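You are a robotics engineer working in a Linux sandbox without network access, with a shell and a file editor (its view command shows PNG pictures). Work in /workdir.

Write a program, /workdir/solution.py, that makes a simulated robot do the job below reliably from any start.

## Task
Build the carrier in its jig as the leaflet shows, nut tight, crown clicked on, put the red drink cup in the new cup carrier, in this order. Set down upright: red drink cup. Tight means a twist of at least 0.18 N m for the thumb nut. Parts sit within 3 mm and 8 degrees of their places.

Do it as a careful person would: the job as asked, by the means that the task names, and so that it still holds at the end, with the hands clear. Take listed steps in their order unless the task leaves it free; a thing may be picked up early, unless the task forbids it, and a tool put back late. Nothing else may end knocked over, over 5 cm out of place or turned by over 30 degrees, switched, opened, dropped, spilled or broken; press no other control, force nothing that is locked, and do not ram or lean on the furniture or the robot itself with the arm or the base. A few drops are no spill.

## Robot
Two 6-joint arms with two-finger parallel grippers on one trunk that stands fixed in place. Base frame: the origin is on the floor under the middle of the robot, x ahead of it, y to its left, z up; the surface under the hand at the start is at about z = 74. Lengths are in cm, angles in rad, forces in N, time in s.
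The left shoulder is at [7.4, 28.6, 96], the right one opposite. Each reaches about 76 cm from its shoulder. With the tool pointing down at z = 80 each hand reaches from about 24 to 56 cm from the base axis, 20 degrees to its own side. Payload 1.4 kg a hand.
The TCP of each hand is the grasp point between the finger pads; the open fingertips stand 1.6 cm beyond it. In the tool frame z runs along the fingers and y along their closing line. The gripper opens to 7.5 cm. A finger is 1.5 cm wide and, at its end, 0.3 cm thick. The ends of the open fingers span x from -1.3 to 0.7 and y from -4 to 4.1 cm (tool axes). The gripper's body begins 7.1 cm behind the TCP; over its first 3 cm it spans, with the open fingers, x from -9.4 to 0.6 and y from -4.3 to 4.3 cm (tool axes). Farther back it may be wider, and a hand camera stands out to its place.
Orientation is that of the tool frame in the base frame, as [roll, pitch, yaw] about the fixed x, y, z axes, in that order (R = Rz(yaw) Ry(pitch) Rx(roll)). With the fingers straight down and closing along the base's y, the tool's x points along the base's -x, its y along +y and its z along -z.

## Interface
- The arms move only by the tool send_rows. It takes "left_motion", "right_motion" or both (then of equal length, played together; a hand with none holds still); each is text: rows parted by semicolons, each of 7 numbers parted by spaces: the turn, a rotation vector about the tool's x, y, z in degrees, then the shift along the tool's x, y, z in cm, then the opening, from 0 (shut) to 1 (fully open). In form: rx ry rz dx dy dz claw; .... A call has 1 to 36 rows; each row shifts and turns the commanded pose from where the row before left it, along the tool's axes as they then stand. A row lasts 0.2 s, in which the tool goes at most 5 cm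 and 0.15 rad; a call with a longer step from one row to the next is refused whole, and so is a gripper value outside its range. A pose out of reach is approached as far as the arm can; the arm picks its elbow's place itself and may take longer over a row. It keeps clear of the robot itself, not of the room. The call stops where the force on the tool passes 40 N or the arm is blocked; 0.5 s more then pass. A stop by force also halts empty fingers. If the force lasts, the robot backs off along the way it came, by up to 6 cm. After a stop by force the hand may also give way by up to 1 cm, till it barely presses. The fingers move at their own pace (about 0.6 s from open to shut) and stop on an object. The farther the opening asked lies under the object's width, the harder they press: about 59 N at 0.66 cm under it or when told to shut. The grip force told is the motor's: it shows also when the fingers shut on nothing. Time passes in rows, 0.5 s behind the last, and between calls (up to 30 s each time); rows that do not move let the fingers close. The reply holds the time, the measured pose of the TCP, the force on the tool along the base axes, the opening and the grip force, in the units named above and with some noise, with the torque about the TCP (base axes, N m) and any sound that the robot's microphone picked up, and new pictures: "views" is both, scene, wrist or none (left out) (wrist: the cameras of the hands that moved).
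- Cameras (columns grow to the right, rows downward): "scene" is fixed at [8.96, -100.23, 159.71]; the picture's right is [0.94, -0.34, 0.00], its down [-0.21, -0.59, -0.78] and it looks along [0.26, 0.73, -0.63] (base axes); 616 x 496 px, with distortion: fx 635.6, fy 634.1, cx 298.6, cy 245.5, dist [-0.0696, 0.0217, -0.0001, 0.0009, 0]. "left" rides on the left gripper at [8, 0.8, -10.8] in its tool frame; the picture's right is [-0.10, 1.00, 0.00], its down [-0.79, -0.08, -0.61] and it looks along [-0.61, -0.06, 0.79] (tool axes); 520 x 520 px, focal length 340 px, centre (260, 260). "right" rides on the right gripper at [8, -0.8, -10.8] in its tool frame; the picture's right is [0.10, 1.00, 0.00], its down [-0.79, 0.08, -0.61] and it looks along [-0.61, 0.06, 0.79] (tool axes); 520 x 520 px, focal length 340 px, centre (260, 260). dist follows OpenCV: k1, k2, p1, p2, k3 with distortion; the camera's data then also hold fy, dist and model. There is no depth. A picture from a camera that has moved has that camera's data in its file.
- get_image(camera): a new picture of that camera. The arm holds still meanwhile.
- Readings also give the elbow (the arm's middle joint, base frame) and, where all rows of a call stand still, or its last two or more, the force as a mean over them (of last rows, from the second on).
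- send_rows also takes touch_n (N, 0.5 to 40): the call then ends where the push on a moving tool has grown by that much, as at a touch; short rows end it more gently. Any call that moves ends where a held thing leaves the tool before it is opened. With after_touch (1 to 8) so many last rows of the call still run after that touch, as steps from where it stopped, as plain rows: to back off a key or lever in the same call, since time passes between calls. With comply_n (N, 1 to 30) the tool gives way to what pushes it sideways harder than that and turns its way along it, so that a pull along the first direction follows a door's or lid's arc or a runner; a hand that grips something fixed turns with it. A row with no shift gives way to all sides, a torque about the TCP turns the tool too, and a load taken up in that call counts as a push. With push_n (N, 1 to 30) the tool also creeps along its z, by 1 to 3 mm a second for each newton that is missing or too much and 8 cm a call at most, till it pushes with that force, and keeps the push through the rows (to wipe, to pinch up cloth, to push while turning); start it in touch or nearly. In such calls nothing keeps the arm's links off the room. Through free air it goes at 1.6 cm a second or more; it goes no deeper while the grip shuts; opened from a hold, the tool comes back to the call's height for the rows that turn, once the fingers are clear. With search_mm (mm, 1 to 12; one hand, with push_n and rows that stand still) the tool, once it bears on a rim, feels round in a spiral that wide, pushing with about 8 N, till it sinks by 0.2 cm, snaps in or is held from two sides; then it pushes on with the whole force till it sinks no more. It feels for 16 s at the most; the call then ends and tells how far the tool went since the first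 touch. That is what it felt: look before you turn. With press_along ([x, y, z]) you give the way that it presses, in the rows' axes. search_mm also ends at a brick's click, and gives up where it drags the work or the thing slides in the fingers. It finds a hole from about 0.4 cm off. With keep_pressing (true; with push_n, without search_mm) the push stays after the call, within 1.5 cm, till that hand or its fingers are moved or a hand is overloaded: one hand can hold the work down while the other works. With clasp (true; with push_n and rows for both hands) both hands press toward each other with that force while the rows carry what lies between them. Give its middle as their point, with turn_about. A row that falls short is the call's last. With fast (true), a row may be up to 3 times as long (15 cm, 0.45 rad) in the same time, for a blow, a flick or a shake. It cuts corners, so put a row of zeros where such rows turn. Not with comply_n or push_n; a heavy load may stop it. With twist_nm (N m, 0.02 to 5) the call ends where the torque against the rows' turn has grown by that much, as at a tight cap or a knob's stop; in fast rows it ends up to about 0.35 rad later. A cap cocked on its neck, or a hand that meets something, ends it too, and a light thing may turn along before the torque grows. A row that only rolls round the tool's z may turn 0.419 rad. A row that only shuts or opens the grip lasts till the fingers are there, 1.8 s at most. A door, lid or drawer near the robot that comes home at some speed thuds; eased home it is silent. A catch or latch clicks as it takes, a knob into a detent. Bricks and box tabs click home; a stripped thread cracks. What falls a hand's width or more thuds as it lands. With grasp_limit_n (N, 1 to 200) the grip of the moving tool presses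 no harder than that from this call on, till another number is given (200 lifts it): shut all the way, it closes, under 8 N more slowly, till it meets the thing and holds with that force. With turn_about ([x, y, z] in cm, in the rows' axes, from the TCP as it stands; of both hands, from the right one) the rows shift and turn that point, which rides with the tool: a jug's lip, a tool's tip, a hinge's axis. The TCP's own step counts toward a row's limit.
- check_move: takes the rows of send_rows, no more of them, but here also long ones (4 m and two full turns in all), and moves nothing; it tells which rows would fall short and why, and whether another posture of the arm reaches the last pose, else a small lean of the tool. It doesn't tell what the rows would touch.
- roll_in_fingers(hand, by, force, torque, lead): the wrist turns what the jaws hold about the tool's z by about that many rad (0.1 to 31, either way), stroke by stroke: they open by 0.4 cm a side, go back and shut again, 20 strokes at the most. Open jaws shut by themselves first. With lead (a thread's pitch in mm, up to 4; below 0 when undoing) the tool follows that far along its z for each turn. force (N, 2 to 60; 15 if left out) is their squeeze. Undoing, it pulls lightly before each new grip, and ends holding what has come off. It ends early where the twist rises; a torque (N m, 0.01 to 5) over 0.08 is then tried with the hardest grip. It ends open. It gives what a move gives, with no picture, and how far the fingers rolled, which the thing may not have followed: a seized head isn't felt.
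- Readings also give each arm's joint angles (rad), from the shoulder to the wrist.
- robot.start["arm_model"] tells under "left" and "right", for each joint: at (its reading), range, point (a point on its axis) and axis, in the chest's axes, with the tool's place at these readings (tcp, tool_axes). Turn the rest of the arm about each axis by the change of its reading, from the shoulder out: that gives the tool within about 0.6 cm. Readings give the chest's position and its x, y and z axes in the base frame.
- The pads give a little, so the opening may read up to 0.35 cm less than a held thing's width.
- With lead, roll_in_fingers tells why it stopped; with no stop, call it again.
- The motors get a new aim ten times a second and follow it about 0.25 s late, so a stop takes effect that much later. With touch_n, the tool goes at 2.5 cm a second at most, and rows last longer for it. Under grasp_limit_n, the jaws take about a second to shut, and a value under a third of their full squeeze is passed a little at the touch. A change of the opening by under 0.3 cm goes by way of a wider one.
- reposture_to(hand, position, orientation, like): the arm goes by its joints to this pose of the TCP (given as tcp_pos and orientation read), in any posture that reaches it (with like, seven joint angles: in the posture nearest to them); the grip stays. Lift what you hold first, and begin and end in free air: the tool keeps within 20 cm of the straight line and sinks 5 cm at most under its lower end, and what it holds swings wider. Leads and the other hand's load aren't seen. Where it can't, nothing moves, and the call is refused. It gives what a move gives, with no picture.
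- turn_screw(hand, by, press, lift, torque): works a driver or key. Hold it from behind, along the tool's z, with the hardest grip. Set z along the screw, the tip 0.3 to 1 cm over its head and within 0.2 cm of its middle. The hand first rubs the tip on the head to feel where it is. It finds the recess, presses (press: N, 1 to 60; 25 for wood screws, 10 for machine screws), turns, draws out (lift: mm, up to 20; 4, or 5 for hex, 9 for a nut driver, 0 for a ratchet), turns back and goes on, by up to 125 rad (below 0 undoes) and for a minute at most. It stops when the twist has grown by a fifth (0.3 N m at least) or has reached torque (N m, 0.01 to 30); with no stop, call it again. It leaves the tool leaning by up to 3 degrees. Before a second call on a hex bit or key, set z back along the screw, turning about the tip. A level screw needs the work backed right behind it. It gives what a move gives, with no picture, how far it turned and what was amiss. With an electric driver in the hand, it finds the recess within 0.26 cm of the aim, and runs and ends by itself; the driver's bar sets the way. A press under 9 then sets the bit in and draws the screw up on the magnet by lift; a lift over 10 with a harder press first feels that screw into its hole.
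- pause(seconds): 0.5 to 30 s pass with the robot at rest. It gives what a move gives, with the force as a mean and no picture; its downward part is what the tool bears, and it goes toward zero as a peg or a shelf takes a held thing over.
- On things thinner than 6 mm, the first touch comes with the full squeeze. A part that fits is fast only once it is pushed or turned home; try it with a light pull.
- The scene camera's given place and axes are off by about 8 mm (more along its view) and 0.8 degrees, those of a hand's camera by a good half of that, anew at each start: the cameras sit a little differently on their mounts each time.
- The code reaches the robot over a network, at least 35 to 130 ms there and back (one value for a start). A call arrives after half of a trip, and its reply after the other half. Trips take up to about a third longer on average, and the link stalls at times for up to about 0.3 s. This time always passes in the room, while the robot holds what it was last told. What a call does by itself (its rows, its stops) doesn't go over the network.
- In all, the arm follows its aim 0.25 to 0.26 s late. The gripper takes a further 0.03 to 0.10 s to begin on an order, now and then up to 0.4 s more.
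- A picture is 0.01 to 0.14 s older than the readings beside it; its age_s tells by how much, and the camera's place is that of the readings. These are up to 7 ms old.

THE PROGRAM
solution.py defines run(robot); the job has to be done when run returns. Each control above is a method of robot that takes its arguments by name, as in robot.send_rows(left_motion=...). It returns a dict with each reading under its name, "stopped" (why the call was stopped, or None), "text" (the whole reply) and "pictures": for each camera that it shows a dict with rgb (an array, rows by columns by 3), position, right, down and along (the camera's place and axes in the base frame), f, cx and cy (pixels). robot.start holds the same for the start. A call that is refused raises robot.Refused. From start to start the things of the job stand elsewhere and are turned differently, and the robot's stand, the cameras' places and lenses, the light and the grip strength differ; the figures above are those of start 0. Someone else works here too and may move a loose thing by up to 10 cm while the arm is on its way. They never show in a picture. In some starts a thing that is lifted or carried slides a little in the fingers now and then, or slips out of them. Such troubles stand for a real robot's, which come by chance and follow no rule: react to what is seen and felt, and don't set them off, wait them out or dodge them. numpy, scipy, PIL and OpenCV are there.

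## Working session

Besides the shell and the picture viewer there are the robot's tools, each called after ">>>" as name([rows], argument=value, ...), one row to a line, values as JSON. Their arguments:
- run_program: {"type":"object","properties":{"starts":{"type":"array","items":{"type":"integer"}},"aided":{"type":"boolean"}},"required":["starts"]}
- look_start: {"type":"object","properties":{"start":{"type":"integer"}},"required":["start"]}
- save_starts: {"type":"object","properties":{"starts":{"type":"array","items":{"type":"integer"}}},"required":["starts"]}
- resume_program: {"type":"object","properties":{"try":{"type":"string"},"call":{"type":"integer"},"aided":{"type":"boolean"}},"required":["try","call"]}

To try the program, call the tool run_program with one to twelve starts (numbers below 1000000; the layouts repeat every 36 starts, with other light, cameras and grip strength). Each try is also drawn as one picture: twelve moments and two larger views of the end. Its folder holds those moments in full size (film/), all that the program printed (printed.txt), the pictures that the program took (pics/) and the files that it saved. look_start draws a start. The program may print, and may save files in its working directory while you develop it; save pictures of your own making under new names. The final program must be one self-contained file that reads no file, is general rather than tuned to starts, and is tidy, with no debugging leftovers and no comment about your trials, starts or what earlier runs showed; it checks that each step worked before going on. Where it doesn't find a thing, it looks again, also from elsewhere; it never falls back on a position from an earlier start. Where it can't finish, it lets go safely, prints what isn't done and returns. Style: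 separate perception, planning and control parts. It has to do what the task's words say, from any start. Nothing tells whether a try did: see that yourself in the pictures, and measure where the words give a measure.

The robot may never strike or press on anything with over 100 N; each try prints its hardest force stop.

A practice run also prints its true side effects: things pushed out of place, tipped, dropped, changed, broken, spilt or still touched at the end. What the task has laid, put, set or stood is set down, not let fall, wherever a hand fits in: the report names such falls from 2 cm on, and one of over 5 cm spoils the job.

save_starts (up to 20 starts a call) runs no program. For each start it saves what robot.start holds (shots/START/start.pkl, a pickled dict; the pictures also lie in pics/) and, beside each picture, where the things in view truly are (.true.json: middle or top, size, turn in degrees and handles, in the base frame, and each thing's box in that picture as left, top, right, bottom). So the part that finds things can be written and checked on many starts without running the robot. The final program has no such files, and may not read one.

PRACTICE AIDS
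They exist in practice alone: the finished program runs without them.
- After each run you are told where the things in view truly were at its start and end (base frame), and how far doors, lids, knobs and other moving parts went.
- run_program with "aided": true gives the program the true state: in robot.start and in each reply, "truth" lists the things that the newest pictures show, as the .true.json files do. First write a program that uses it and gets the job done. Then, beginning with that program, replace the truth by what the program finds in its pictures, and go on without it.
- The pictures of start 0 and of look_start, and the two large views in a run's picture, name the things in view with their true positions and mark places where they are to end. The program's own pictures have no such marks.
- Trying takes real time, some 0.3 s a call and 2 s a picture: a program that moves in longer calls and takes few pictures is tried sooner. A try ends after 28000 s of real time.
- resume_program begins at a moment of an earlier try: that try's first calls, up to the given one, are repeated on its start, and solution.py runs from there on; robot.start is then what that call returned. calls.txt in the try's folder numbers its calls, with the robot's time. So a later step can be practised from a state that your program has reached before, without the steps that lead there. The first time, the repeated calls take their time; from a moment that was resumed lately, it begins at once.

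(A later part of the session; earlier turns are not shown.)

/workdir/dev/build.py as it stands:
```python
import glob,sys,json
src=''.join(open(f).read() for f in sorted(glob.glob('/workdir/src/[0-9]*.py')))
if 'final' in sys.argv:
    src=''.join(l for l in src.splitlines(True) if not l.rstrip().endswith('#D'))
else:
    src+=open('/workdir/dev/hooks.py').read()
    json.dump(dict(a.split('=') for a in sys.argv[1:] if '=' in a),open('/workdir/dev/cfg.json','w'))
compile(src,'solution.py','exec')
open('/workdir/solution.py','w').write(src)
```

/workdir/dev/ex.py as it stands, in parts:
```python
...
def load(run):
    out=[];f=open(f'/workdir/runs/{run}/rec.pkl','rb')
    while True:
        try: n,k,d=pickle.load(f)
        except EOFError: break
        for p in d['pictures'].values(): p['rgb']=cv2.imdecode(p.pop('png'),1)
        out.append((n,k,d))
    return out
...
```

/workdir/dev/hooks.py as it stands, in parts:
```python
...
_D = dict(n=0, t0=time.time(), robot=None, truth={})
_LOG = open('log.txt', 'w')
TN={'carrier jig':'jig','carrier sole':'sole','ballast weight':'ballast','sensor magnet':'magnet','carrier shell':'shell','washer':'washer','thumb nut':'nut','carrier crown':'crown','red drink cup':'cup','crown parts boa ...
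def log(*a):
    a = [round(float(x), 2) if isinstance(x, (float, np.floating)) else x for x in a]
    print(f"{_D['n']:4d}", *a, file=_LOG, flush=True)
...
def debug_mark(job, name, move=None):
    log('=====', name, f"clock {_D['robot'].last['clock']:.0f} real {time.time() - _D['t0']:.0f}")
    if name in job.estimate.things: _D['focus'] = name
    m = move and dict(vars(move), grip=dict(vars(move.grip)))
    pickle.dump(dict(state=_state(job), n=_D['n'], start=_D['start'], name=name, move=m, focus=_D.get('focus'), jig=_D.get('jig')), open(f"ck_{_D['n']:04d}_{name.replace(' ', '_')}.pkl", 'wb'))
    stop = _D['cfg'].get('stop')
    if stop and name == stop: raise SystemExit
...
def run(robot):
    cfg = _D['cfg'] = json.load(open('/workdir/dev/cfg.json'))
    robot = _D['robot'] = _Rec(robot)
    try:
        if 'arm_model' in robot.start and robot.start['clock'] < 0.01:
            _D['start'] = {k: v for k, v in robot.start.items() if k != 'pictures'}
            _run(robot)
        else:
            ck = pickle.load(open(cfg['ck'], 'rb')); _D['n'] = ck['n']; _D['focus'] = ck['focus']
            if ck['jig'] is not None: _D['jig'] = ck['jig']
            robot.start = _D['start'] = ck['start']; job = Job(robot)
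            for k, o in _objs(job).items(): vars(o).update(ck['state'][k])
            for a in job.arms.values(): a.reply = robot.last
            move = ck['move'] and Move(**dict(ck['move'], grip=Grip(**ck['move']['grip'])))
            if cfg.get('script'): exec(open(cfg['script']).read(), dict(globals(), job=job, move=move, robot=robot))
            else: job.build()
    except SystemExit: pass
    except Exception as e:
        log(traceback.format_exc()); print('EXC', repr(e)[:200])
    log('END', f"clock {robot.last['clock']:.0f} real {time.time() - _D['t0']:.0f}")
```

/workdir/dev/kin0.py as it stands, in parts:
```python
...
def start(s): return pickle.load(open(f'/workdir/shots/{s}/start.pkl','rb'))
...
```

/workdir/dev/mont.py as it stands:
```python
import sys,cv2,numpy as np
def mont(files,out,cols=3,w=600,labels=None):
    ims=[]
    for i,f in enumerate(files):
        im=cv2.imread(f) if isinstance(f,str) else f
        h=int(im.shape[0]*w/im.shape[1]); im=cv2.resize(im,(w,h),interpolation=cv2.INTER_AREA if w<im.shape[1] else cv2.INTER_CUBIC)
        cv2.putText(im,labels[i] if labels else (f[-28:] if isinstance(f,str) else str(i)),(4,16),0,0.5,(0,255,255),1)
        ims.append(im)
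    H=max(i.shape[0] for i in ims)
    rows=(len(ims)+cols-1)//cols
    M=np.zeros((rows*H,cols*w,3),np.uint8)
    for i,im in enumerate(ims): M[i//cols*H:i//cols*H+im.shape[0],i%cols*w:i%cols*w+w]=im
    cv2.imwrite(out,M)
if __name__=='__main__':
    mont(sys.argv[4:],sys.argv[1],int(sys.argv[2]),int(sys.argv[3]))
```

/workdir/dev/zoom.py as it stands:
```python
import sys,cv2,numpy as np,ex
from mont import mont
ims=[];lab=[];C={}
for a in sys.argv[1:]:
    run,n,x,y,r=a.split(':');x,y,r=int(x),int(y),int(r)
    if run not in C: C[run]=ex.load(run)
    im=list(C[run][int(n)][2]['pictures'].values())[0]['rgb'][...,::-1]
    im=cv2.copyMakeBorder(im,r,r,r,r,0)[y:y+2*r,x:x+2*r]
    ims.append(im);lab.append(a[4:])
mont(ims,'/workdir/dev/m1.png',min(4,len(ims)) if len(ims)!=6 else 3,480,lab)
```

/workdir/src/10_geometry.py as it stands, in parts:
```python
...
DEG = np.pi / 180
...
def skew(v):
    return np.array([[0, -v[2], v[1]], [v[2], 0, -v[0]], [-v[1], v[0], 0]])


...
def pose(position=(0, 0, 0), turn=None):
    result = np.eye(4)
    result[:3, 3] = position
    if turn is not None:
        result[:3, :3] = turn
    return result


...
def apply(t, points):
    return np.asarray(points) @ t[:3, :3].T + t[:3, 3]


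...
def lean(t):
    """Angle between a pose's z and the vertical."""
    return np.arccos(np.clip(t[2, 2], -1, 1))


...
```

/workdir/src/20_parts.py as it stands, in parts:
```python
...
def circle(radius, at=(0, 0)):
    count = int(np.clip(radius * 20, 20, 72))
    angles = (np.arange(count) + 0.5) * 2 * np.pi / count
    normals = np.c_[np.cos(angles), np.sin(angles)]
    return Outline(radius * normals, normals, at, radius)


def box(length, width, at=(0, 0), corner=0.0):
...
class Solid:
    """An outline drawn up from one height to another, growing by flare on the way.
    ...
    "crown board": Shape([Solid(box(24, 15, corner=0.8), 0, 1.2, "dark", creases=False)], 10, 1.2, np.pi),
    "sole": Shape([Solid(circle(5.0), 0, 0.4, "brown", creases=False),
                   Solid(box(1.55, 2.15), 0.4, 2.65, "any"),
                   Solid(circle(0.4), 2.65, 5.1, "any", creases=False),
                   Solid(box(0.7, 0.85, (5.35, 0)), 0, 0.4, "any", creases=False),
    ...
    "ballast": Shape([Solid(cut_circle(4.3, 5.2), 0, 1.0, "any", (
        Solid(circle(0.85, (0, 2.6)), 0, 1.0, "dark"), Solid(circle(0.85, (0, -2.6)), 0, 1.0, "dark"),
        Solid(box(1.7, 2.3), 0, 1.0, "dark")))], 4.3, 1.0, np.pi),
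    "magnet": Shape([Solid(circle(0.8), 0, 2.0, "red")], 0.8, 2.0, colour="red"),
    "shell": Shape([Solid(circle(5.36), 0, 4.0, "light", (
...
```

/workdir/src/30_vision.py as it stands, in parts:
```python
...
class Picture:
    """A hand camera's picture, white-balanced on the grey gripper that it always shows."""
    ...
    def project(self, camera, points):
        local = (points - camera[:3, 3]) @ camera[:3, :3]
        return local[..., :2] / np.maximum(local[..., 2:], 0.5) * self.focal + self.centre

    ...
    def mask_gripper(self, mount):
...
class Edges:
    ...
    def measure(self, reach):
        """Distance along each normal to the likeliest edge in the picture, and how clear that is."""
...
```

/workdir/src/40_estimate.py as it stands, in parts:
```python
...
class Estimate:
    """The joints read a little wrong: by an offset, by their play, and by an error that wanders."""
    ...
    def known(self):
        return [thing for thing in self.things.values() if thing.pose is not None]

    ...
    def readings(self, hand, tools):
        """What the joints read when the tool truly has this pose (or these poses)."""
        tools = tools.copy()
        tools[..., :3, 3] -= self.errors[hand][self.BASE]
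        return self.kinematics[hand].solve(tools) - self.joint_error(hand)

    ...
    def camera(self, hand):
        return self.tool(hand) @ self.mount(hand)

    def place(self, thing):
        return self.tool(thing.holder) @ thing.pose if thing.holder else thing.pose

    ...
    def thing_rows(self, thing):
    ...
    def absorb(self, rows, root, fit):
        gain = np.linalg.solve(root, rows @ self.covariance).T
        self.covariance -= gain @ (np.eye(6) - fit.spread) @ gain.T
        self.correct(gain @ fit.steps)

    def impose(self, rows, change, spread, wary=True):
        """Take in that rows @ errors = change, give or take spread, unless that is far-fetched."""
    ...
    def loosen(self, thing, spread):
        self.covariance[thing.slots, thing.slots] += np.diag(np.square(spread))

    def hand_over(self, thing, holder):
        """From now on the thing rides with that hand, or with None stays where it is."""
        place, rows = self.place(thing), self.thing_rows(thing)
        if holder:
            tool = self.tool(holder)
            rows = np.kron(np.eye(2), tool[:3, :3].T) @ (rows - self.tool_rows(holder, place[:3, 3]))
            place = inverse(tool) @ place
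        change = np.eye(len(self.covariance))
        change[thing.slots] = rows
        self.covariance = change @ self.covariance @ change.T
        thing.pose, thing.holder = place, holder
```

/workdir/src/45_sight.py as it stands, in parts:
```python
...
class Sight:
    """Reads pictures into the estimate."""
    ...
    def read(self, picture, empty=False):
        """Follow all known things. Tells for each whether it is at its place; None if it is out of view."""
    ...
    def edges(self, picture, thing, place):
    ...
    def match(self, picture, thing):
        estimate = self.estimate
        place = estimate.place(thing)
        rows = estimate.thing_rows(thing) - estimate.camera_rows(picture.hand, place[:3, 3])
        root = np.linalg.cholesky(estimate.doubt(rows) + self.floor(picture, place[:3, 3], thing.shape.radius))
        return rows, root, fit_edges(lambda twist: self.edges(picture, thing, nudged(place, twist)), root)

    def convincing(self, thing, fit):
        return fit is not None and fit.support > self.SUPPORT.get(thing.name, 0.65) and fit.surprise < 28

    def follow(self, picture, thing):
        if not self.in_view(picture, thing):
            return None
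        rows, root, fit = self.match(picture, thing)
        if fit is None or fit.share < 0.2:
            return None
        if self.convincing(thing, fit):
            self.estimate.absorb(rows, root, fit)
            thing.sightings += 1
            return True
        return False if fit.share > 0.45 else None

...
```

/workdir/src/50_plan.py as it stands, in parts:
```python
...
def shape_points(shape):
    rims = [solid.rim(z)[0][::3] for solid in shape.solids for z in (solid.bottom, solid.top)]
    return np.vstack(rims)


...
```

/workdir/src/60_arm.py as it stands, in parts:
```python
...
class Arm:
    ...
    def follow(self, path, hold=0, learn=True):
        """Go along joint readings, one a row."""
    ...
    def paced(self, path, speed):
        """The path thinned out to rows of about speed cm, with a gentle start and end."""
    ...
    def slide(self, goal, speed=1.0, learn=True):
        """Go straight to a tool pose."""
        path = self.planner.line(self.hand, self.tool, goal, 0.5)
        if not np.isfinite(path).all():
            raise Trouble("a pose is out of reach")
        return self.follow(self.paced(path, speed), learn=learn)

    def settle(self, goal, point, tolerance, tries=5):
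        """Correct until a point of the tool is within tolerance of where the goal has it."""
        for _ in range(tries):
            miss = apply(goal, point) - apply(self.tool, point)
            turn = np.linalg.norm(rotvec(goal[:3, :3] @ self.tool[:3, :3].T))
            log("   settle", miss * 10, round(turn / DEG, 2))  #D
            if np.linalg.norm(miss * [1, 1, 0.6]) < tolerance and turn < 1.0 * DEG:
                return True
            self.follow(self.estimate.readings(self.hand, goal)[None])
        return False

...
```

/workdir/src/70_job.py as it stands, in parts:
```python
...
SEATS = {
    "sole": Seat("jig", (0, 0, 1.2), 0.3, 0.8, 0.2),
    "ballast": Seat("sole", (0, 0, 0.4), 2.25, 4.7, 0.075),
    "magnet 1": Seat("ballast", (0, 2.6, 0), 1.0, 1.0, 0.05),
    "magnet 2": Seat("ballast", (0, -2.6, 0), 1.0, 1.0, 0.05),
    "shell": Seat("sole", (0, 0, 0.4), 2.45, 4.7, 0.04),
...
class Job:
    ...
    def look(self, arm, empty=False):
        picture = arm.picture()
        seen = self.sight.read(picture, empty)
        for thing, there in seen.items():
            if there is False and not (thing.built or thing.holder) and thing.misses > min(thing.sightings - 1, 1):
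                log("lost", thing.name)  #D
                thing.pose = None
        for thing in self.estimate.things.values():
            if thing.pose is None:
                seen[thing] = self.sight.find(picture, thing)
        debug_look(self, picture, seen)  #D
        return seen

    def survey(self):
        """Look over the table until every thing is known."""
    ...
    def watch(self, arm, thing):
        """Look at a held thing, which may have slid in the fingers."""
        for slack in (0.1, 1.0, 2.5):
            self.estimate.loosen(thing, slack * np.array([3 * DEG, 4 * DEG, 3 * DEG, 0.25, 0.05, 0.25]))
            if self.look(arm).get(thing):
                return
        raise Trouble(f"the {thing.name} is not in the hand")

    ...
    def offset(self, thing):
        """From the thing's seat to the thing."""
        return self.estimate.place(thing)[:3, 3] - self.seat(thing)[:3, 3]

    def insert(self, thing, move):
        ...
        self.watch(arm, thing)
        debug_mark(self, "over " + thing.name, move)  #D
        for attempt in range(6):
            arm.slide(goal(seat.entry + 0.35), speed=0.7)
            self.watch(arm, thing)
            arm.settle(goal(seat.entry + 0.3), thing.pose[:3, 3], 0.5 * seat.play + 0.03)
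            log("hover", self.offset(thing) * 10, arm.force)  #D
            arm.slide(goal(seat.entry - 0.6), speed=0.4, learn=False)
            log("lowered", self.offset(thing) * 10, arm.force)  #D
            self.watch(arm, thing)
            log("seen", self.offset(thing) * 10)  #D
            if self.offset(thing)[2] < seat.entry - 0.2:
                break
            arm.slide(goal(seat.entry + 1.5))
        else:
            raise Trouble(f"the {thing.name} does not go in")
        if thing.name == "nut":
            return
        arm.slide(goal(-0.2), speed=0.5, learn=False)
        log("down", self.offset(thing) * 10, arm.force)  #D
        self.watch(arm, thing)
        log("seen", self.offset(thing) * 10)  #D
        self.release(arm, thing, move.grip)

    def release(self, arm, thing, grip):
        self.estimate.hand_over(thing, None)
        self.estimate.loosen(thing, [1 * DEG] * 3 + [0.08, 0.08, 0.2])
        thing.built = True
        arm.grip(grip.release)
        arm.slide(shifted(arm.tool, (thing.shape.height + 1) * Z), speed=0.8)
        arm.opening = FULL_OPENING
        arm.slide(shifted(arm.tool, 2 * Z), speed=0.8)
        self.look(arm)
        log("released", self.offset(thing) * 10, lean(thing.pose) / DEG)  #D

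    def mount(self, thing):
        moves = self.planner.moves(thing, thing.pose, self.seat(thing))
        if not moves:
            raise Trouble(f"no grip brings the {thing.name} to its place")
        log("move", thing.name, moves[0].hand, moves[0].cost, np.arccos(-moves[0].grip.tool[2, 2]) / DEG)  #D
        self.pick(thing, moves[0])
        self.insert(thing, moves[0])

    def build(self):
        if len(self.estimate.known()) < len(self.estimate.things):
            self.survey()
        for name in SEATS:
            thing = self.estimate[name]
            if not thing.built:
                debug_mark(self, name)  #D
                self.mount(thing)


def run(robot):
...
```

```bash
cd /workdir; cat > dev/sub.py <<'E'
def sub(p,*pairs):
    p='/workdir/'+p;s=open(p).read()
    for a,b in zip(pairs[::2],pairs[1::2]):
        assert s.count(a)==1,(s.count(a),a[:80])
        s=s.replace(a,b)
    open(p,'w').write(s)
def cut(p,a,b,new):
    p='/workdir/'+p;s=open(p).read()
    assert s.count(a)==1,(s.count(a),a)
    i=s.index(a);j=s.index(b,i+1) if b else len(s)
    open(p,'w').write(s[:i]+new+s[j:])
E
cd dev; python3 - <<'E'
from sub import *
sub('src/20_parts.py','Solid(circle(5.0), 0, 0.4, "brown", creases=False)','Solid(circle(5.0), 0, 0.4, "brown")',
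 'Solid(circle(0.8), 0, 2.0, "red")','Solid(circle(0.8), 0.1, 1.9, "red")',
 'Solid(circle(0.4), 2.65, 5.1, "any", creases=False)','Solid(circle(0.4), 2.65, 5.0, "any", creases=False)',
 '''Solid(circle(0.85, (0, 2.6)), 0, 1.0, "dark"), Solid(circle(0.85, (0, -2.6)), 0, 1.0, "dark"),
        Solid(box(1.7, 2.3), 0, 1.0, "dark")''','''Solid(circle(0.85, (0, 2.6)), 0, 1.0, "any"), Solid(circle(0.85, (0, -2.6)), 0, 1.0, "any"),
        Solid(box(1.7, 2.3), 0, 1.0, "any")''')
sub('src/40_estimate.py','''    def hand_over(self''','''    def jostle(self, sideways, turn):
        """What is built may have shifted and turned in the jig, all as one."""
        ways = np.zeros((len(self.covariance), 3))
        for thing in self.known():
            if thing.built:
                ways[thing.slots, 0] = turn * np.r_[Z, np.cross(Z, thing.pose[:3, 3] - self["sole"].pose[:3, 3])]
                ways[thing.slots][3:5, 1:] = sideways * np.eye(2)
        self.covariance += ways @ ways.T

    def relative_rows(self, thing, base):
        lever = np.eye(6)
        lever[3:, :3] = -skew(self.place(thing)[:3, 3] - base.pose[:3, 3])
        return self.thing_rows(thing) - lever @ self.thing_rows(base)

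    def hand_over(self''')
sub('src/45_sight.py','''        if self.convincing(thing, fit):
            self.estimate.absorb''','''        if not self.convincing(thing, fit) and fit.share > 0.45:
            before = self.estimate.covariance.copy()
            self.estimate.loosen(thing, [1.5 * DEG] * 3 + [0.2] * 3)
            rows, root, wider = self.match(picture, thing)
            if self.convincing(thing, wider) and wider.support > fit.support + 0.1:
                fit = wider
            else:
                self.estimate.covariance = before
        if self.convincing(thing, fit):
            self.estimate.absorb''')
sub('src/70_job.py','''            if self.look(arm).get(thing):
                return
        raise''','''            if self.look(arm).get(thing) is not False:
                return
        raise''',
'''            log("lowered", self.offset(thing) * 10, arm.force)  #D
''','''            log("lowered", self.offset(thing) * 10, arm.force)  #D
            self.estimate.jostle(0.08, 0.4 * DEG)
''',
'''        log("down", self.offset(thing) * 10, arm.force)  #D
''','''        log("down", self.offset(thing) * 10, arm.force)  #D
        self.estimate.jostle(0.08, 0.4 * DEG)
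''',
'''        thing.built = True
        arm.grip''','''        thing.built = True
        self.estimate.jostle(0.06, 0.3 * DEG)
        arm.grip''',
'''        log("released", self.offset(thing) * 10, lean(thing.pose) / DEG)  #D
''','''        log("released", self.offset(thing) * 10, lean(thing.pose) / DEG)  #D
        seat, parts = SEATS[thing.name], [0, 1, 3, 4, 5]
        spread = np.array([0.3 * DEG, 0.3 * DEG, 0, 0.6 * seat.play, 0.6 * seat.play, 0.02])
        change = np.r_[np.cross(thing.pose[:3, 2], self.seat(thing)[:3, 2]), -self.offset(thing)]
        ok = self.estimate.impose(self.estimate.relative_rows(thing, self.estimate[seat.base])[parts], change[parts], spread[parts])
        log("tied", ok)  #D
''',
'''            if not thing.built:
                debug_mark(self, name)  #D
''','''            if not thing.built:
                debug_mark(self, name)  #D
                if thing.pose is None:
                    self.survey()
''',
'''        if thing.name == "nut":
            return
''','''        if thing.name == "nut":
            debug_mark(self, "on nut", move)  #D
            return
''',
'thing.misses > min(thing.sightings - 1, 1)','thing.misses > min(thing.sightings - 1, 2)')
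sub('src/60_arm.py','self.follow(self.estimate.readings(self.hand, goal)[None])','self.follow(self.estimate.readings(self.hand, goal)[None], hold=3)',
 'return self.follow(self.paced(path, speed), learn=learn)','return self.follow(self.paced(path, speed), hold=2, learn=learn)')
sub('dev/hooks.py','''_LOG = open''','''_cut = 0
_LOG = open''')
E
cd ..; python3 dev/build.py "stop=over nut"
```

```text
(no output)
```

>>> run_program(starts=[0,1,5,11], aided=true)

```text
start 0: the program ran to its end; ended at 154 s after 80 calls; force stops 0; side effects: none; picture: runs/010_start0/film.png
truly, at the start (base frame, cm): carrier jig middle [39.5, 0.0, 74.8], turned -90.0 degrees; carrier sole middle [48.9, 32.0, 77.7], turned -93.0 degrees; ballast weight middle [36.6, 32.1, 75.7], turned -93.0 degrees; sensor magnet middle [23.9, 16.4, 75.0], turned 127.0 degrees; sensor magnet middle [29.2, 7.1, 75.0], turned -147.0 degrees; carrier shell middle [48.6, 18.2, 77.2], turned -93.0 degrees; washer middle [38.4, -15.3, 76.2], turned -92.0 degrees; thumb nut middle [27.9, -33.0, 74.8], turned 20.0 degrees; carrier crown middle [47.3, -21.2, 77.0], turned -162.0 degrees; red drink cup middle [42.2, -36.3, 78.1], turned -87.0 degrees; new cup carrier top [47.3, -21.2, 77.8], turned -162.0 degrees; crown parts board middle [45.3, -19.1, 75.0], turned -92.0 degrees; sole parts board middle [43.8, 25.2, 74.6], turned -93.0 degrees
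truly, at the end (base frame, cm): carrier jig middle [39.5, 0.0, 74.8], turned -90.0 degrees; carrier sole middle [40.4, 0.0, 77.7], turned -90.0 degrees; ballast weight middle [39.6, -0.1, 76.1], turned 90.0 degrees; sensor magnet middle [23.9, 16.4, 75.0], turned 127.0 degrees; sensor magnet middle [29.2, 7.1, 75.0], turned -147.0 degrees; carrier shell middle [48.6, 18.2, 77.2], turned -93.0 degrees; thumb nut middle [27.9, -33.0, 74.8], turned 20.0 degrees; carrier crown middle [47.3, -21.2, 77.0], turned -162.0 degrees; red drink cup middle [42.2, -36.3, 78.1], turned -87.0 degrees; new cup carrier top [47.3, -21.2, 77.8], turned -162.0 degrees; crown parts board middle [45.3, -19.1, 75.0], turned -92.0 degrees; sole parts board middle [43.8, 25.2, 74.6], turned -93.0 degrees; carrier leaflet middle [73.2, 1.6, 87.3], turned -86.0 degrees
Not done: the ballast is not in the hand

start 1: the program ran to its end; ended at 108 s after 60 calls; force stops 0; side effects: none; picture: runs/010_start1/film.png
truly, at the start (base frame, cm): carrier jig middle [44.5, 10.0, 74.8], turned -90.0 degrees; carrier sole middle [53.7, 44.6, 77.7], turned -105.0 degrees; ballast weight middle [41.8, 47.3, 75.7], turned -105.0 degrees; sensor magnet middle [30.3, 14.8, 75.0], turned 28.0 degrees; sensor magnet middle [28.6, 28.7, 75.0], turned -100.0 degrees; carrier shell middle [50.5, 31.2, 77.2], turned -105.0 degrees; washer middle [37.5, -6.6, 76.2], turned -85.0 degrees; thumb nut middle [29.2, 6.7, 74.8], turned -139.0 degrees; carrier crown middle [52.1, -8.2, 77.0], turned -77.0 degrees; red drink cup middle [42.5, -26.3, 78.1], turned -169.0 degrees; new cup carrier top [52.1, -8.2, 77.8], turned -77.0 degrees; crown parts board middle [44.8, -9.5, 75.0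], turned -85.0 degrees; sole parts board middle [47.3, 39.1, 74.6], turned -105.0 degrees
truly, at the end (base frame, cm): carrier jig middle [44.5, 10.0, 74.8], turned -90.0 degrees; carrier sole middle [45.4, 10.0, 77.8], turned -90.0 degrees; ballast weight middle [41.8, 47.3, 75.7], turned -105.0 degrees; sensor magnet middle [30.3, 14.8, 75.0], turned 28.0 degrees; sensor magnet middle [28.6, 28.7, 75.0], turned -100.0 degrees; carrier shell middle [50.5, 31.2, 77.2], turned -105.0 degrees; washer middle [37.5, -6.6, 76.2], turned -85.0 degrees; thumb nut middle [29.2, 6.7, 74.8], turned -139.0 degrees; carrier crown middle [52.1, -8.2, 77.0], turned -77.0 degrees; red drink cup middle [42.5, -26.3, 78.1], turned -169.0 degrees; new cup carrier top [52.1, -8.2, 77.8], turned -77.0 degrees; crown parts board middle [44.8, -9.5, 75.0], turned -85.0 degrees; carrier leaflet middle [76.7, 8.0, 87.3], turned -92.0 degrees; sole parts board middle [47.3, 39.1, 74.6], turned -105.0 degrees
Not done: no grip brings the ballast to its place

start 5: the program ran to its end; ended at 59 s after 27 calls; force stops 0; side effects: none; picture: runs/010_start5/film.png
truly, at the start (base frame, cm): carrier jig middle [49.5, 5.0, 74.8], turned -90.0 degrees; carrier sole middle [55.2, 36.1, 77.7], turned -91.0 degrees; ballast weight middle [42.9, 35.7, 75.7], turned -91.0 degrees; sensor magnet middle [30.9, 37.3, 75.0], turned -141.0 degrees; sensor magnet middle [33.5, 17.9, 75.0], turned -136.0 degrees; carrier shell middle [55.5, 22.3, 77.2], turned -91.0 degrees; washer middle [44.0, -9.3, 76.2], turned -99.0 degrees; thumb nut middle [32.0, -11.5, 74.8], turned -47.0 degrees; carrier crown middle [61.7, -17.2, 77.0], turned 141.0 degrees; red drink cup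 middle [49.0, -33.1, 78.1], turned 155.0 degrees; new cup carrier top [61.7, -17.2, 77.8], turned 141.0 degrees; crown parts board middle [50.4, -13.9, 75.0], turned -99.0 degrees; sole parts board middle [50.3, 29.1, 74.6], turned -91.0 degrees
truly, at the end (base frame, cm): carrier jig middle [49.5, 5.0, 74.8], turned -90.0 degrees; carrier sole middle [55.2, 36.1, 77.7], turned -91.0 degrees; ballast weight middle [42.9, 35.7, 75.7], turned -91.0 degrees; sensor magnet middle [33.5, 17.9, 75.0], turned -136.0 degrees; carrier shell middle [55.5, 22.3, 77.2], turned -91.0 degrees; washer middle [44.0, -9.3, 76.2], turned -99.0 degrees; thumb nut middle [32.0, -11.5, 74.8], turned -47.0 degrees; carrier crown middle [61.7, -17.2, 77.0], turned 141.0 degrees; red drink cup middle [49.0, -33.1, 78.1], turned 155.0 degrees; new cup carrier top [61.7, -17.2, 77.8], turned 141.0 degrees; sole parts board middle [50.3, 29.1, 74.6], turned -91.0 degrees; carrier leaflet middle [80.4, 14.7, 87.3], turned -105.0 degrees
Not done: the sole does not show under the hand

start 11: the program ran to its end; ended at 60 s after 27 calls; force stops 0; side effects: none; picture: runs/010_start11/film.png
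truly, at the start (base frame, cm): carrier jig middle [44.5, -5.0, 74.8], turned -90.0 degrees; carrier sole middle [55.9, 26.3, 77.7], turned -99.0 degrees; ballast weight middle [43.7, 27.7, 75.7], turned -99.0 degrees; sensor magnet middle [31.8, 11.1, 75.0], turned 61.0 degrees; sensor magnet middle [27.7, -12.9, 75.0], turned 170.0 degrees; carrier shell middle [54.2, 12.6, 77.2], turned -99.0 degrees; washer middle [39.7, -19.4, 76.2], turned -98.0 degrees; thumb nut middle [27.2, -27.8, 74.8], turned -92.0 degrees; carrier crown middle [46.9, -30.9, 77.0], turned -89.0 degrees; red drink cup middle [50.8, -45.9, 78.1], turned 133.0 degrees; new cup carrier top [46.9, -30.9, 77.8], turned -89.0 degrees; crown parts board middle [46.1, -23.9, 75.0], turned -98.0 degrees; sole parts board middle [50.1, 20.1, 74.6], turned -99.0 degrees
truly, at the end (base frame, cm): carrier jig middle [44.5, -5.0, 74.8], turned -90.0 degrees; carrier sole middle [55.9, 26.3, 77.7], turned -99.0 degrees; ballast weight middle [43.7, 27.7, 75.7], turned -99.0 degrees; sensor magnet middle [27.7, -12.9, 75.0], turned 170.0 degrees; carrier shell middle [54.2, 12.6, 77.2], turned -99.0 degrees; washer middle [39.7, -19.4, 76.2], turned -98.0 degrees; thumb nut middle [27.2, -27.8, 74.8], turned -92.0 degrees; carrier crown middle [46.9, -30.9, 77.0], turned -89.0 degrees; red drink cup middle [50.8, -45.9, 78.1], turned 133.0 degrees; new cup carrier top [46.9, -30.9, 77.8], turned -89.0 degrees; sole parts board middle [50.1, 20.1, 74.6], turned -99.0 degrees; crown parts board middle [46.1, -23.9, 75.0], turned -98.0 degrees; carrier leaflet middle [78.4, -5.6, 87.3], turned -82.0 degrees
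Not done: the sole does not show under the hand
```

```bash
cd /workdir; for s in 0 1 5 11; do echo "## $s"; grep -v "settle\|look\|before grip\|seen\|== over\|move " runs/010_start$s/log.txt | cut -c1-90 | tr -s ' ' | tr '\n' ';'; echo; done
```

```text
## 0
 7 lost crown board; 20 ===== sole clock 48 real 47; 33 gripped 2.12 [-0.7 0.6 4. ]; 47 hover [ 0.02 -0.67 5.91] [ 2. -0.2 -1.9]; 48 lowered [-0.76 0.08 1.23] [-0.7 -0.6 5.9]; 53 hover [-0.38 1.16 6.61] [-3.3 3.5 -0.1]; 54 lowered [-0.8 0.2 -0.11] [-3.3 4.2 4. ]; 56 down [-0.02 0.02 1.42] [-1.4 1.4 4.8]; 61 released [-0.55 -0.02 1.93] 0.14; 61 tied True; 61 ===== ballast clock 116 real 110; 70 gripped 5.16 [ 1.3 -0.2 3.8]; 77 STOPPED left stopped in row 5 (left hand): the held thing left the tool; the commande; 79 lost magnet 1; 80 END clock 153 real 147;
## 1
 20 ===== sole clock 42 real 38; 33 gripped 2.12 [0.1 0.3 2.1]; 43 hover [ 0.58 -0.22 5.84] [-4. 1.8 0.5]; 44 lowered [ 1.16 -0.74 2.82] [-2.4 -0.9 3.9]; 52 hover [ 0.59 -0.19 6.76] [-3.7 1.6 -0.5]; 53 lowered [-0.13 -0.06 0.46] [-1.5 1.3 4.8]; 55 down [-0.41 0.1 0.8 ] [-0.1 0.3 5.9]; 60 released [-0.2 0.1 1.31] 0.35; 60 tied True; 60 ===== ballast clock 108 real 98; 60 END clock 108 real 98;
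## 5
 20 ===== sole clock 46 real 43; 27 END clock 59 real 52;
## 11
 16 lost washer; 20 ===== sole clock 46 real 43; 27 END clock 60 real 53;
```

```bash
cd /workdir; grep -h "look" runs/010_start{1,5,11}/log.txt | cut -c1-150 | awk '$1<28' ; sed -n '/===== ballast/,$p' runs/010_start0/log.txt | cut -c1-330 | tail -12; cd dev; python3 - <<'E'
from mont import mont
import glob
f=lambda s,n:f'/workdir/runs/010_start{s}/ov/{n:04d}.jpg'
mont([f(5,11),f(5,23),f(5,27),f(11,27),f(0,71),f(0,73),f(0,79),f(1,60)],'m1.png',4,480)
E
```

```text
   5   look l jig crod she cro was 
   7   look l jig crod she cro was mag1 nut 
   9   look l jig she mag1 nut sold bal mag2 
  11   look l jig sold she bal sol 
  14   look r jig crod she cro was nut 
  16   look r jig crod cro mag1 mag2 was nut 
  18   look r crod cro was cup 
  20   look r crod cro cup 
  23   look l sold sol she | sole true [ 9.2 34.6  3.7] y-15.0 t0 est [ 9.05 34.73  3.81] y-15.0 t0.1
  25   look l sold sol she | sole true [ 9.2 34.6  3.7] y-15.0 t0 est [ 9.08 34.74  3.8 ] y-15.1 t0.2
  27   look l sold sol she | sole true [ 9.2 34.6  3.7] y-15.0 t0 est [ 9.09 34.75  3.8 ] y-15.2 t0.2
   5   look l jig sold crod she was nut 
   7   look l jig sold crod she was nut mag1 
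   9   look l jig sold she mag1 sol bal mag2 
  11   look l jig sold sol she bal 
  14   look r jig sold crod she mag1 was cro 
  16   look r jig crod she cro mag1 was nut 
  18   look r crod cro was nut 
  20   look r crod cro was cup 
  23   look l sold sol she | sole true [ 5.7 31.1  3.7] y-1.0 t0 est [ 5.62 31.32  3.87] y7.5 t0.2
  25   look l sold sol she | sole true [ 5.7 31.1  3.7] y-1.0 t0 est [ 5.61 31.33  3.87] y7.8 t0.2
  27   look l sold -sol she | sole true [ 5.7 31.1  3.7] y-1.0 t0 est [ 5.6  31.35  3.86] y7.8 t0.3
   5   look l jig sold sol she bal was 
   7   look l jig sold sol she bal was mag1 mag2 
   9   look l jig sold sol she bal mag1 
  11   look l sold sol she bal 
  14   look r jig sold she bal mag1 -was crod 
  16   look r jig sold crod she bal mag1 mag2 was 
  18   look r jig crod mag2 was cro nut 
  20   look r jig crod cro was cup 
  23   look l sold sol she | sole true [11.4 31.3  3.7] y-9.0 t0 est [11.67 31.9   3.49] y-0.2 t0.5
  25   look l sold sol she | sole true [11.4 31.3  3.7] y-9.0 t0 est [11.66 31.91  3.5 ] y-0.4 t0.4
  27   look l sold -sol she | sole true [11.4 31.3  3.7] y-9.0 t0 est [11.64 31.92  3.51] y-0.4 t0.4
  69   look l bal | ballast true [-2.9 32.1  1.7] y-3.0 t0 est [-3.11 32.24  1.72] y-2.7 t0.5
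  69 before grip [ 0.01 -0.01  0.1 ] [-0.8 -1.2  3.6]
  70 gripped 5.16 [ 1.3 -0.2  3.8]
  71   look l sold bal | ballast true [-3.  32.1  1.7] y-3.0 t0 est [-3.2  32.26  1.7 ] y-2.8 t0.4
  73   look l bal | ballast true [-3.3 32.1  3.8] y-3.0 t0 est [-3.59 32.16  3.91] y-2.7 t0.8
  76   look l jig crod sol bal cro -mag1 was | ballast true [0.3 0.6 9.4] y181.0 t3 est [0.31 0.63 9.77] y-178.5 t1.5
  77 STOPPED left stopped in row 5 (left hand): the held thing left the tool; the commanded pose is now the measured one []
  78   look l jig crod sol -bal -mag1 | ballast true [-0.4  0.7  5.5] y169.0 t58 est [-0.22  0.95  8.03] y-179.4 t2.0
  79 lost magnet 1
  79   look l jig crod sol -bal | ballast true [ 0.1 -0.1  2.1] y180.0 t0 est [-0.26  0.94  8.03] y-179.5 t2.0
  80   look l jig crod sol -bal | ballast true [ 0.1 -0.1  2.1] y180.0 t0 est [-0.26  0.93  8.03] y-179.5 t2.0
  80 END clock 153 real 147
```

View /workdir/dev/m1.png

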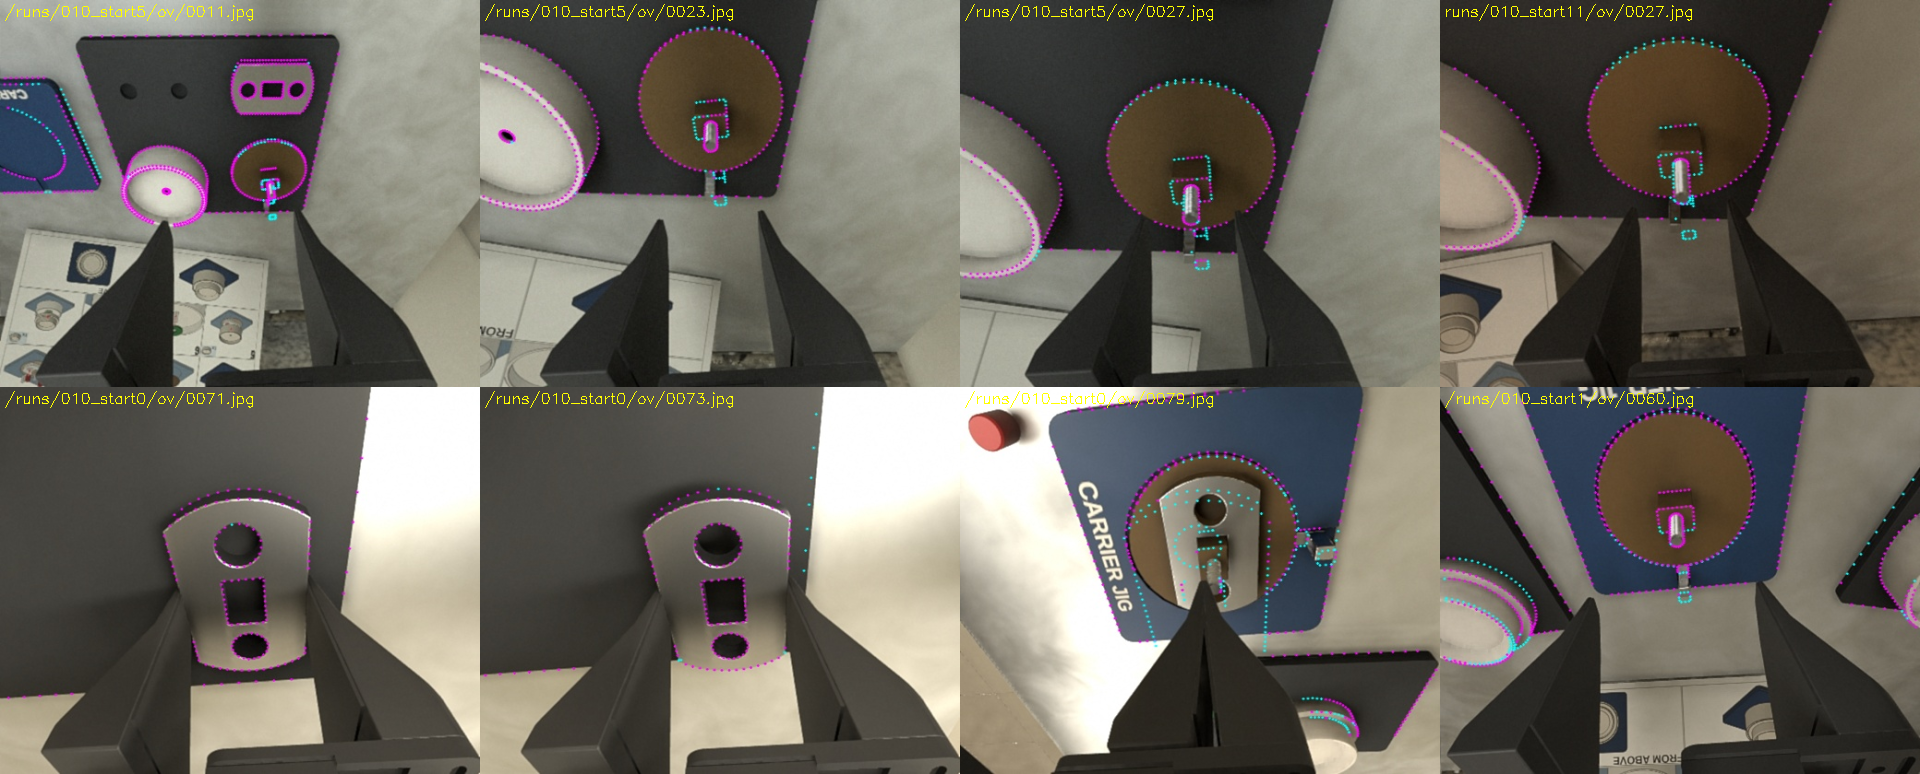

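```bash
cd /workdir/dev; python3 - <<'E'
import ex
L=ex.load('010_start0')
for i in range(68,79):
    n,k,d=L[i];t=[x for x in d.get('truth') or [] if x['name']=='ballast weight']
    print(i,len(k['left_motion'].split(';')),d['clock'],d['left_tcp_pos'],d['left_width'],d['left_grip_force'],d['left_force'],t and (t[0]['centre'],t[0]['tilt']))
print(L[77][2]['text'][:400])
E
python3 zoom.py 010_start0:71:265:240:130 010_start0:73:265:240:130 010_start0:76:265:240:130 010_start0:78:265:240:130
```

```text
68 6 129.9 [36.82, 32.68, 77.1] 7.0 0.1 [0.9, -0.4, 1.6] ([36.6, 32.1, 75.7], 0)
69 1 130.8 [36.77, 32.64, 77.01] 7.0 0.0 [-0.8, -1.2, 3.6] ([36.6, 32.1, 75.7], 0)
70 1 132.4 [36.66, 32.63, 76.97] 5.16 59.1 [1.3, -0.2, 3.8] ([36.5, 32.1, 75.7], 0)
71 1 133.2 [36.66, 32.63, 76.97] 5.16 59.1 [0.1, 0.4, 3.9] ([36.5, 32.1, 75.7], 0)
72 7 135.4 [36.36, 32.56, 79.27] 5.16 59.5 [0.6, -0.1, -4.7] ([36.2, 32.0, 77.8], 0)
73 1 136.2 [36.38, 32.56, 79.28] 5.16 59.3 [-1.1, -1.7, -5.4] ([36.2, 32.1, 77.8], 0)
74 36 144.3 [40.96, 7.46, 85.08] 5.16 58.4 [-4.9, 2.7, -3.1] ([41.5, 8.6, 83.3], 3)
75 12 147.3 [38.85, -0.8, 85.34] 5.16 59.1 [-4.3, 4.5, -4.3] ([39.8, 0.6, 83.4], 3)
76 1 148.2 [38.85, -0.81, 85.35] 5.16 58.3 [-3.2, 3.4, -2.5] ([39.8, 0.6, 83.4], 3)
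77 6 150.2 [38.49, -0.57, 83.61] 0.0 44.4 [-1.1, 1.9, 1.5] ([39.1, 0.7, 79.6], 57)
78 1 151.0 [38.47, -0.52, 83.62] 0.0 44.0 [-1.7, 2.2, 0.4] ([39.1, 0.7, 79.5], 58)
clock: 150.2
left_tcp_pos: [38.49, -0.57, 83.61]
left_orientation: [3.115, 0.106, 1.592]
left_force: [-1.1, 1.9, 1.5]
left_torque: [-0.04, -0.06, 0.0]
left_width: 0.0
left_grip_force: 44.4
left_joint angles: [0.801, 0.806, 0.0, 1.258, 0.983, 1.518, -0.744]
left_elbow: [20.61, 14.9, 114.31]
right_tcp_pos: [24.12, -43.61, 99.69]
right_orientation: [3.136, 0.051, 2.466]
right_force: [0.1, 0.5, -0.1]
```

View /workdir/dev/m1.png

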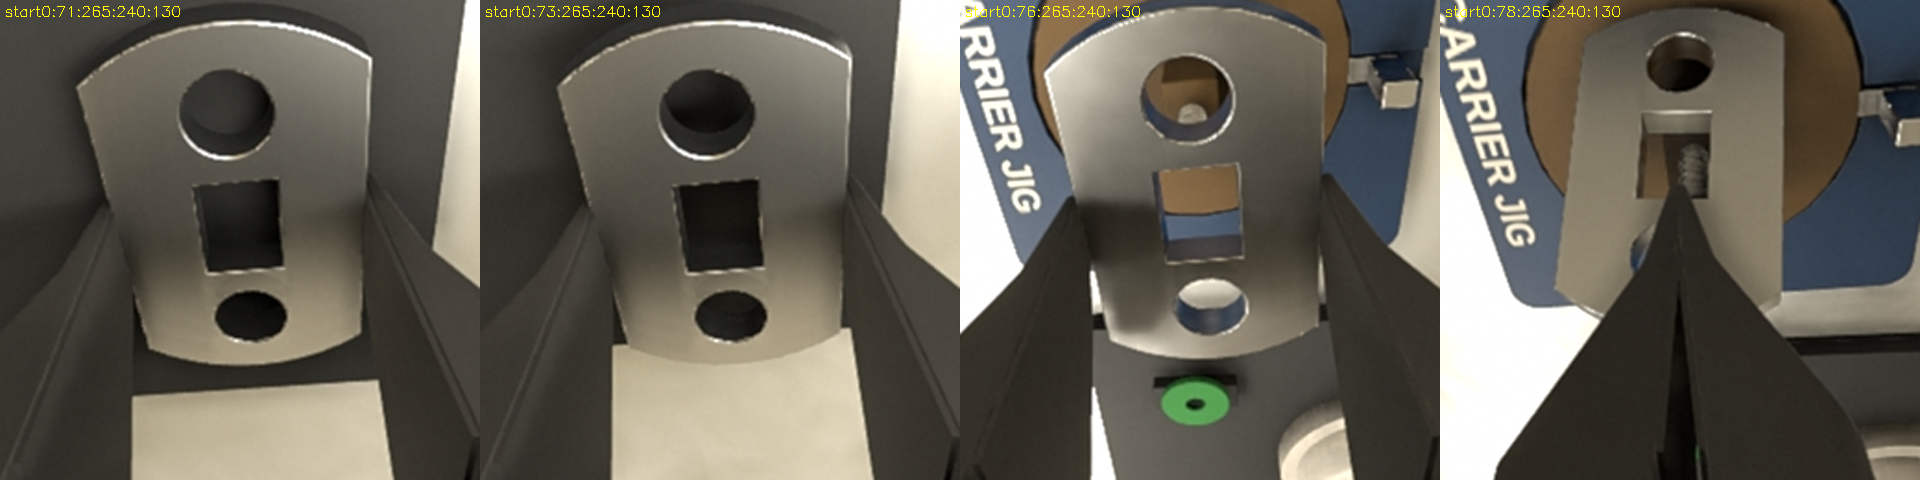

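```bash
cd /workdir/dev; cat >> lib.py <<'E'
import pickle,functools
def log(*a): pass
@functools.lru_cache(4)
def rec(run): return ex.load(run)
def restore(run,n):
    """estimate, sight and picture as they were after the look of call n"""
    L=rec(run);ck=sorted(glob.glob(f'/workdir/runs/{run}/ck_*.pkl'));c=pickle.load(open(ck[0],'rb')) if ck else None
    st=c['start'] if c else L[0][2];off=0
    if 'arm_model' not in L[0][2] or L[0][2]['clock']>0.01: off=int(open(f'/workdir/runs/{run}/n0').read())
    S=pickle.load(open(f'/workdir/runs/{run}/ov/{n:04d}.pkl','rb'));E=Estimate(st);vars(E).update(S['est'])
    for k,t in E.things.items(): vars(t).update(S['thing '+k])
    d=L[n-off][2];h,p=list(d['pictures'].items())[0];pic=Picture(p,h,d[h+'_width']);pic.mask_gripper(E.mount(h))
    return E,Sight(E),pic,d
def looks(run): return [int(f[-8:-4]) for f in sorted(glob.glob(f'/workdir/runs/{run}/ov/*.pkl'))]
def zoomed(S,pic,t,size=480,pad=1.25,gain=1):
    E=S.estimate;P=E.place(t);cam=E.camera(pic.hand);u=pic.project(cam,apply(P,shape_points(t.shape)))
    c=(u.min(0)+u.max(0))/2;r=(u.max(0)-u.min(0)).max()/2*pad+4;z=size/2/r
    M=np.array([[z,0,size/2-z*c[0]],[0,z,size/2-z*c[1]]])
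    im=cv2.warpAffine(np.clip(pic.rgb[...,::-1]*float(gain),0,255).astype(np.uint8),M,(size,size),flags=cv2.INTER_CUBIC)
    e=S.edges(pic,t,P)
    if len(e.points):
        o,cl=e.measure(2.0)
        for p,ok in zip(e.pixels@M[:,:2].T+M[:,2],(abs(o)<1.1)&(cl>.3)): cv2.circle(im,tuple(np.round(p*4).astype(int)),5,(255,0,255) if ok else (255,255,0),-1,cv2.LINE_AA,2)
    return im
E
cat > zo.py <<'E'
from lib import *
ims=[];lab=[]
for a in sys.argv[1:]:
    run,n,name,*g=a.split(':');r,s=run.split('_');E,S,pic,d=restore(f'{r}_start{s}',int(n));t=E[name.replace('_',' ')]
    if g and 'f' in g[-1]:
        E.loosen(t,[.03,.03,.05,.2,.2,.2]);rows,root,fit=S.match(pic,t);E.absorb(rows,root,fit);a+=f' {fit.support:.2f}'
    ims.append(zoomed(S,pic,t,gain=float(g[0]) if g and g[0]!='f' else 1));lab.append(a)
mont(ims,'/workdir/dev/m1.png',min(4,len(ims)) if len(ims)!=6 else 3,480,lab)
E
python3 - <<'E'
from sub import *
sub('dev/hooks.py',"_D['n'] = ck['n'];","_D['n'] = ck['n']; open('n0', 'w').write(str(ck['n']));")
E
python3 zo.py 010_5:27:sole:2 010_11:27:sole:2 010_5:23:sole:2 010_1:27:sole:1.5 010_1:60:sole:1.5 010_0:27:sole 010_0:61:sole 010_0:71:ballast
python3 - <<'E'
from lib import *
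E,S,pic,d=restore('010_start1',60);print(E['ballast'].pose,E['sole board'].pose[:3,3],E['ballast'].sightings)
for s in range(0,36):
    p=kin0.start(s)['pictures']['left'];c=cv2.GaussianBlur(p['rgb'].astype(np.float32),(0,0),.7);c=cv2.blur(c,(1,3));r=np.linalg.norm(c[:,1:]-c[:,:-1],axis=2)
    print(f'{np.percentile(r,40):.1f}/{p["rgb"][:200].mean():.0f}',end=' ')
E
```

```text
[[ 0.97  0.26 -0.05 41.53]
 [-0.26  0.97 -0.01 47.3 ]
 [ 0.04  0.02  1.   74.85]
 [ 0.    0.    0.    1.  ]] [46.78 38.88 74.  ] 2
0.6/191 0.7/137 0.9/158 0.7/108 0.8/151 0.9/128 0.7/148 0.8/127 0.8/159 0.8/122 0.6/118 0.8/119 0.6/133 0.5/119 0.6/134 0.9/121 1.0/115 1.2/127 0.6/138 1.2/130 0.8/180 0.7/146 0.6/141 1.0/111 0.5/92 0.6/162 0.6/115 1.0/124 0.6/132 0.5/120 1.2/166 0.8/137 0.7/91 0.9/172 1.2/122 1.2/147 
```

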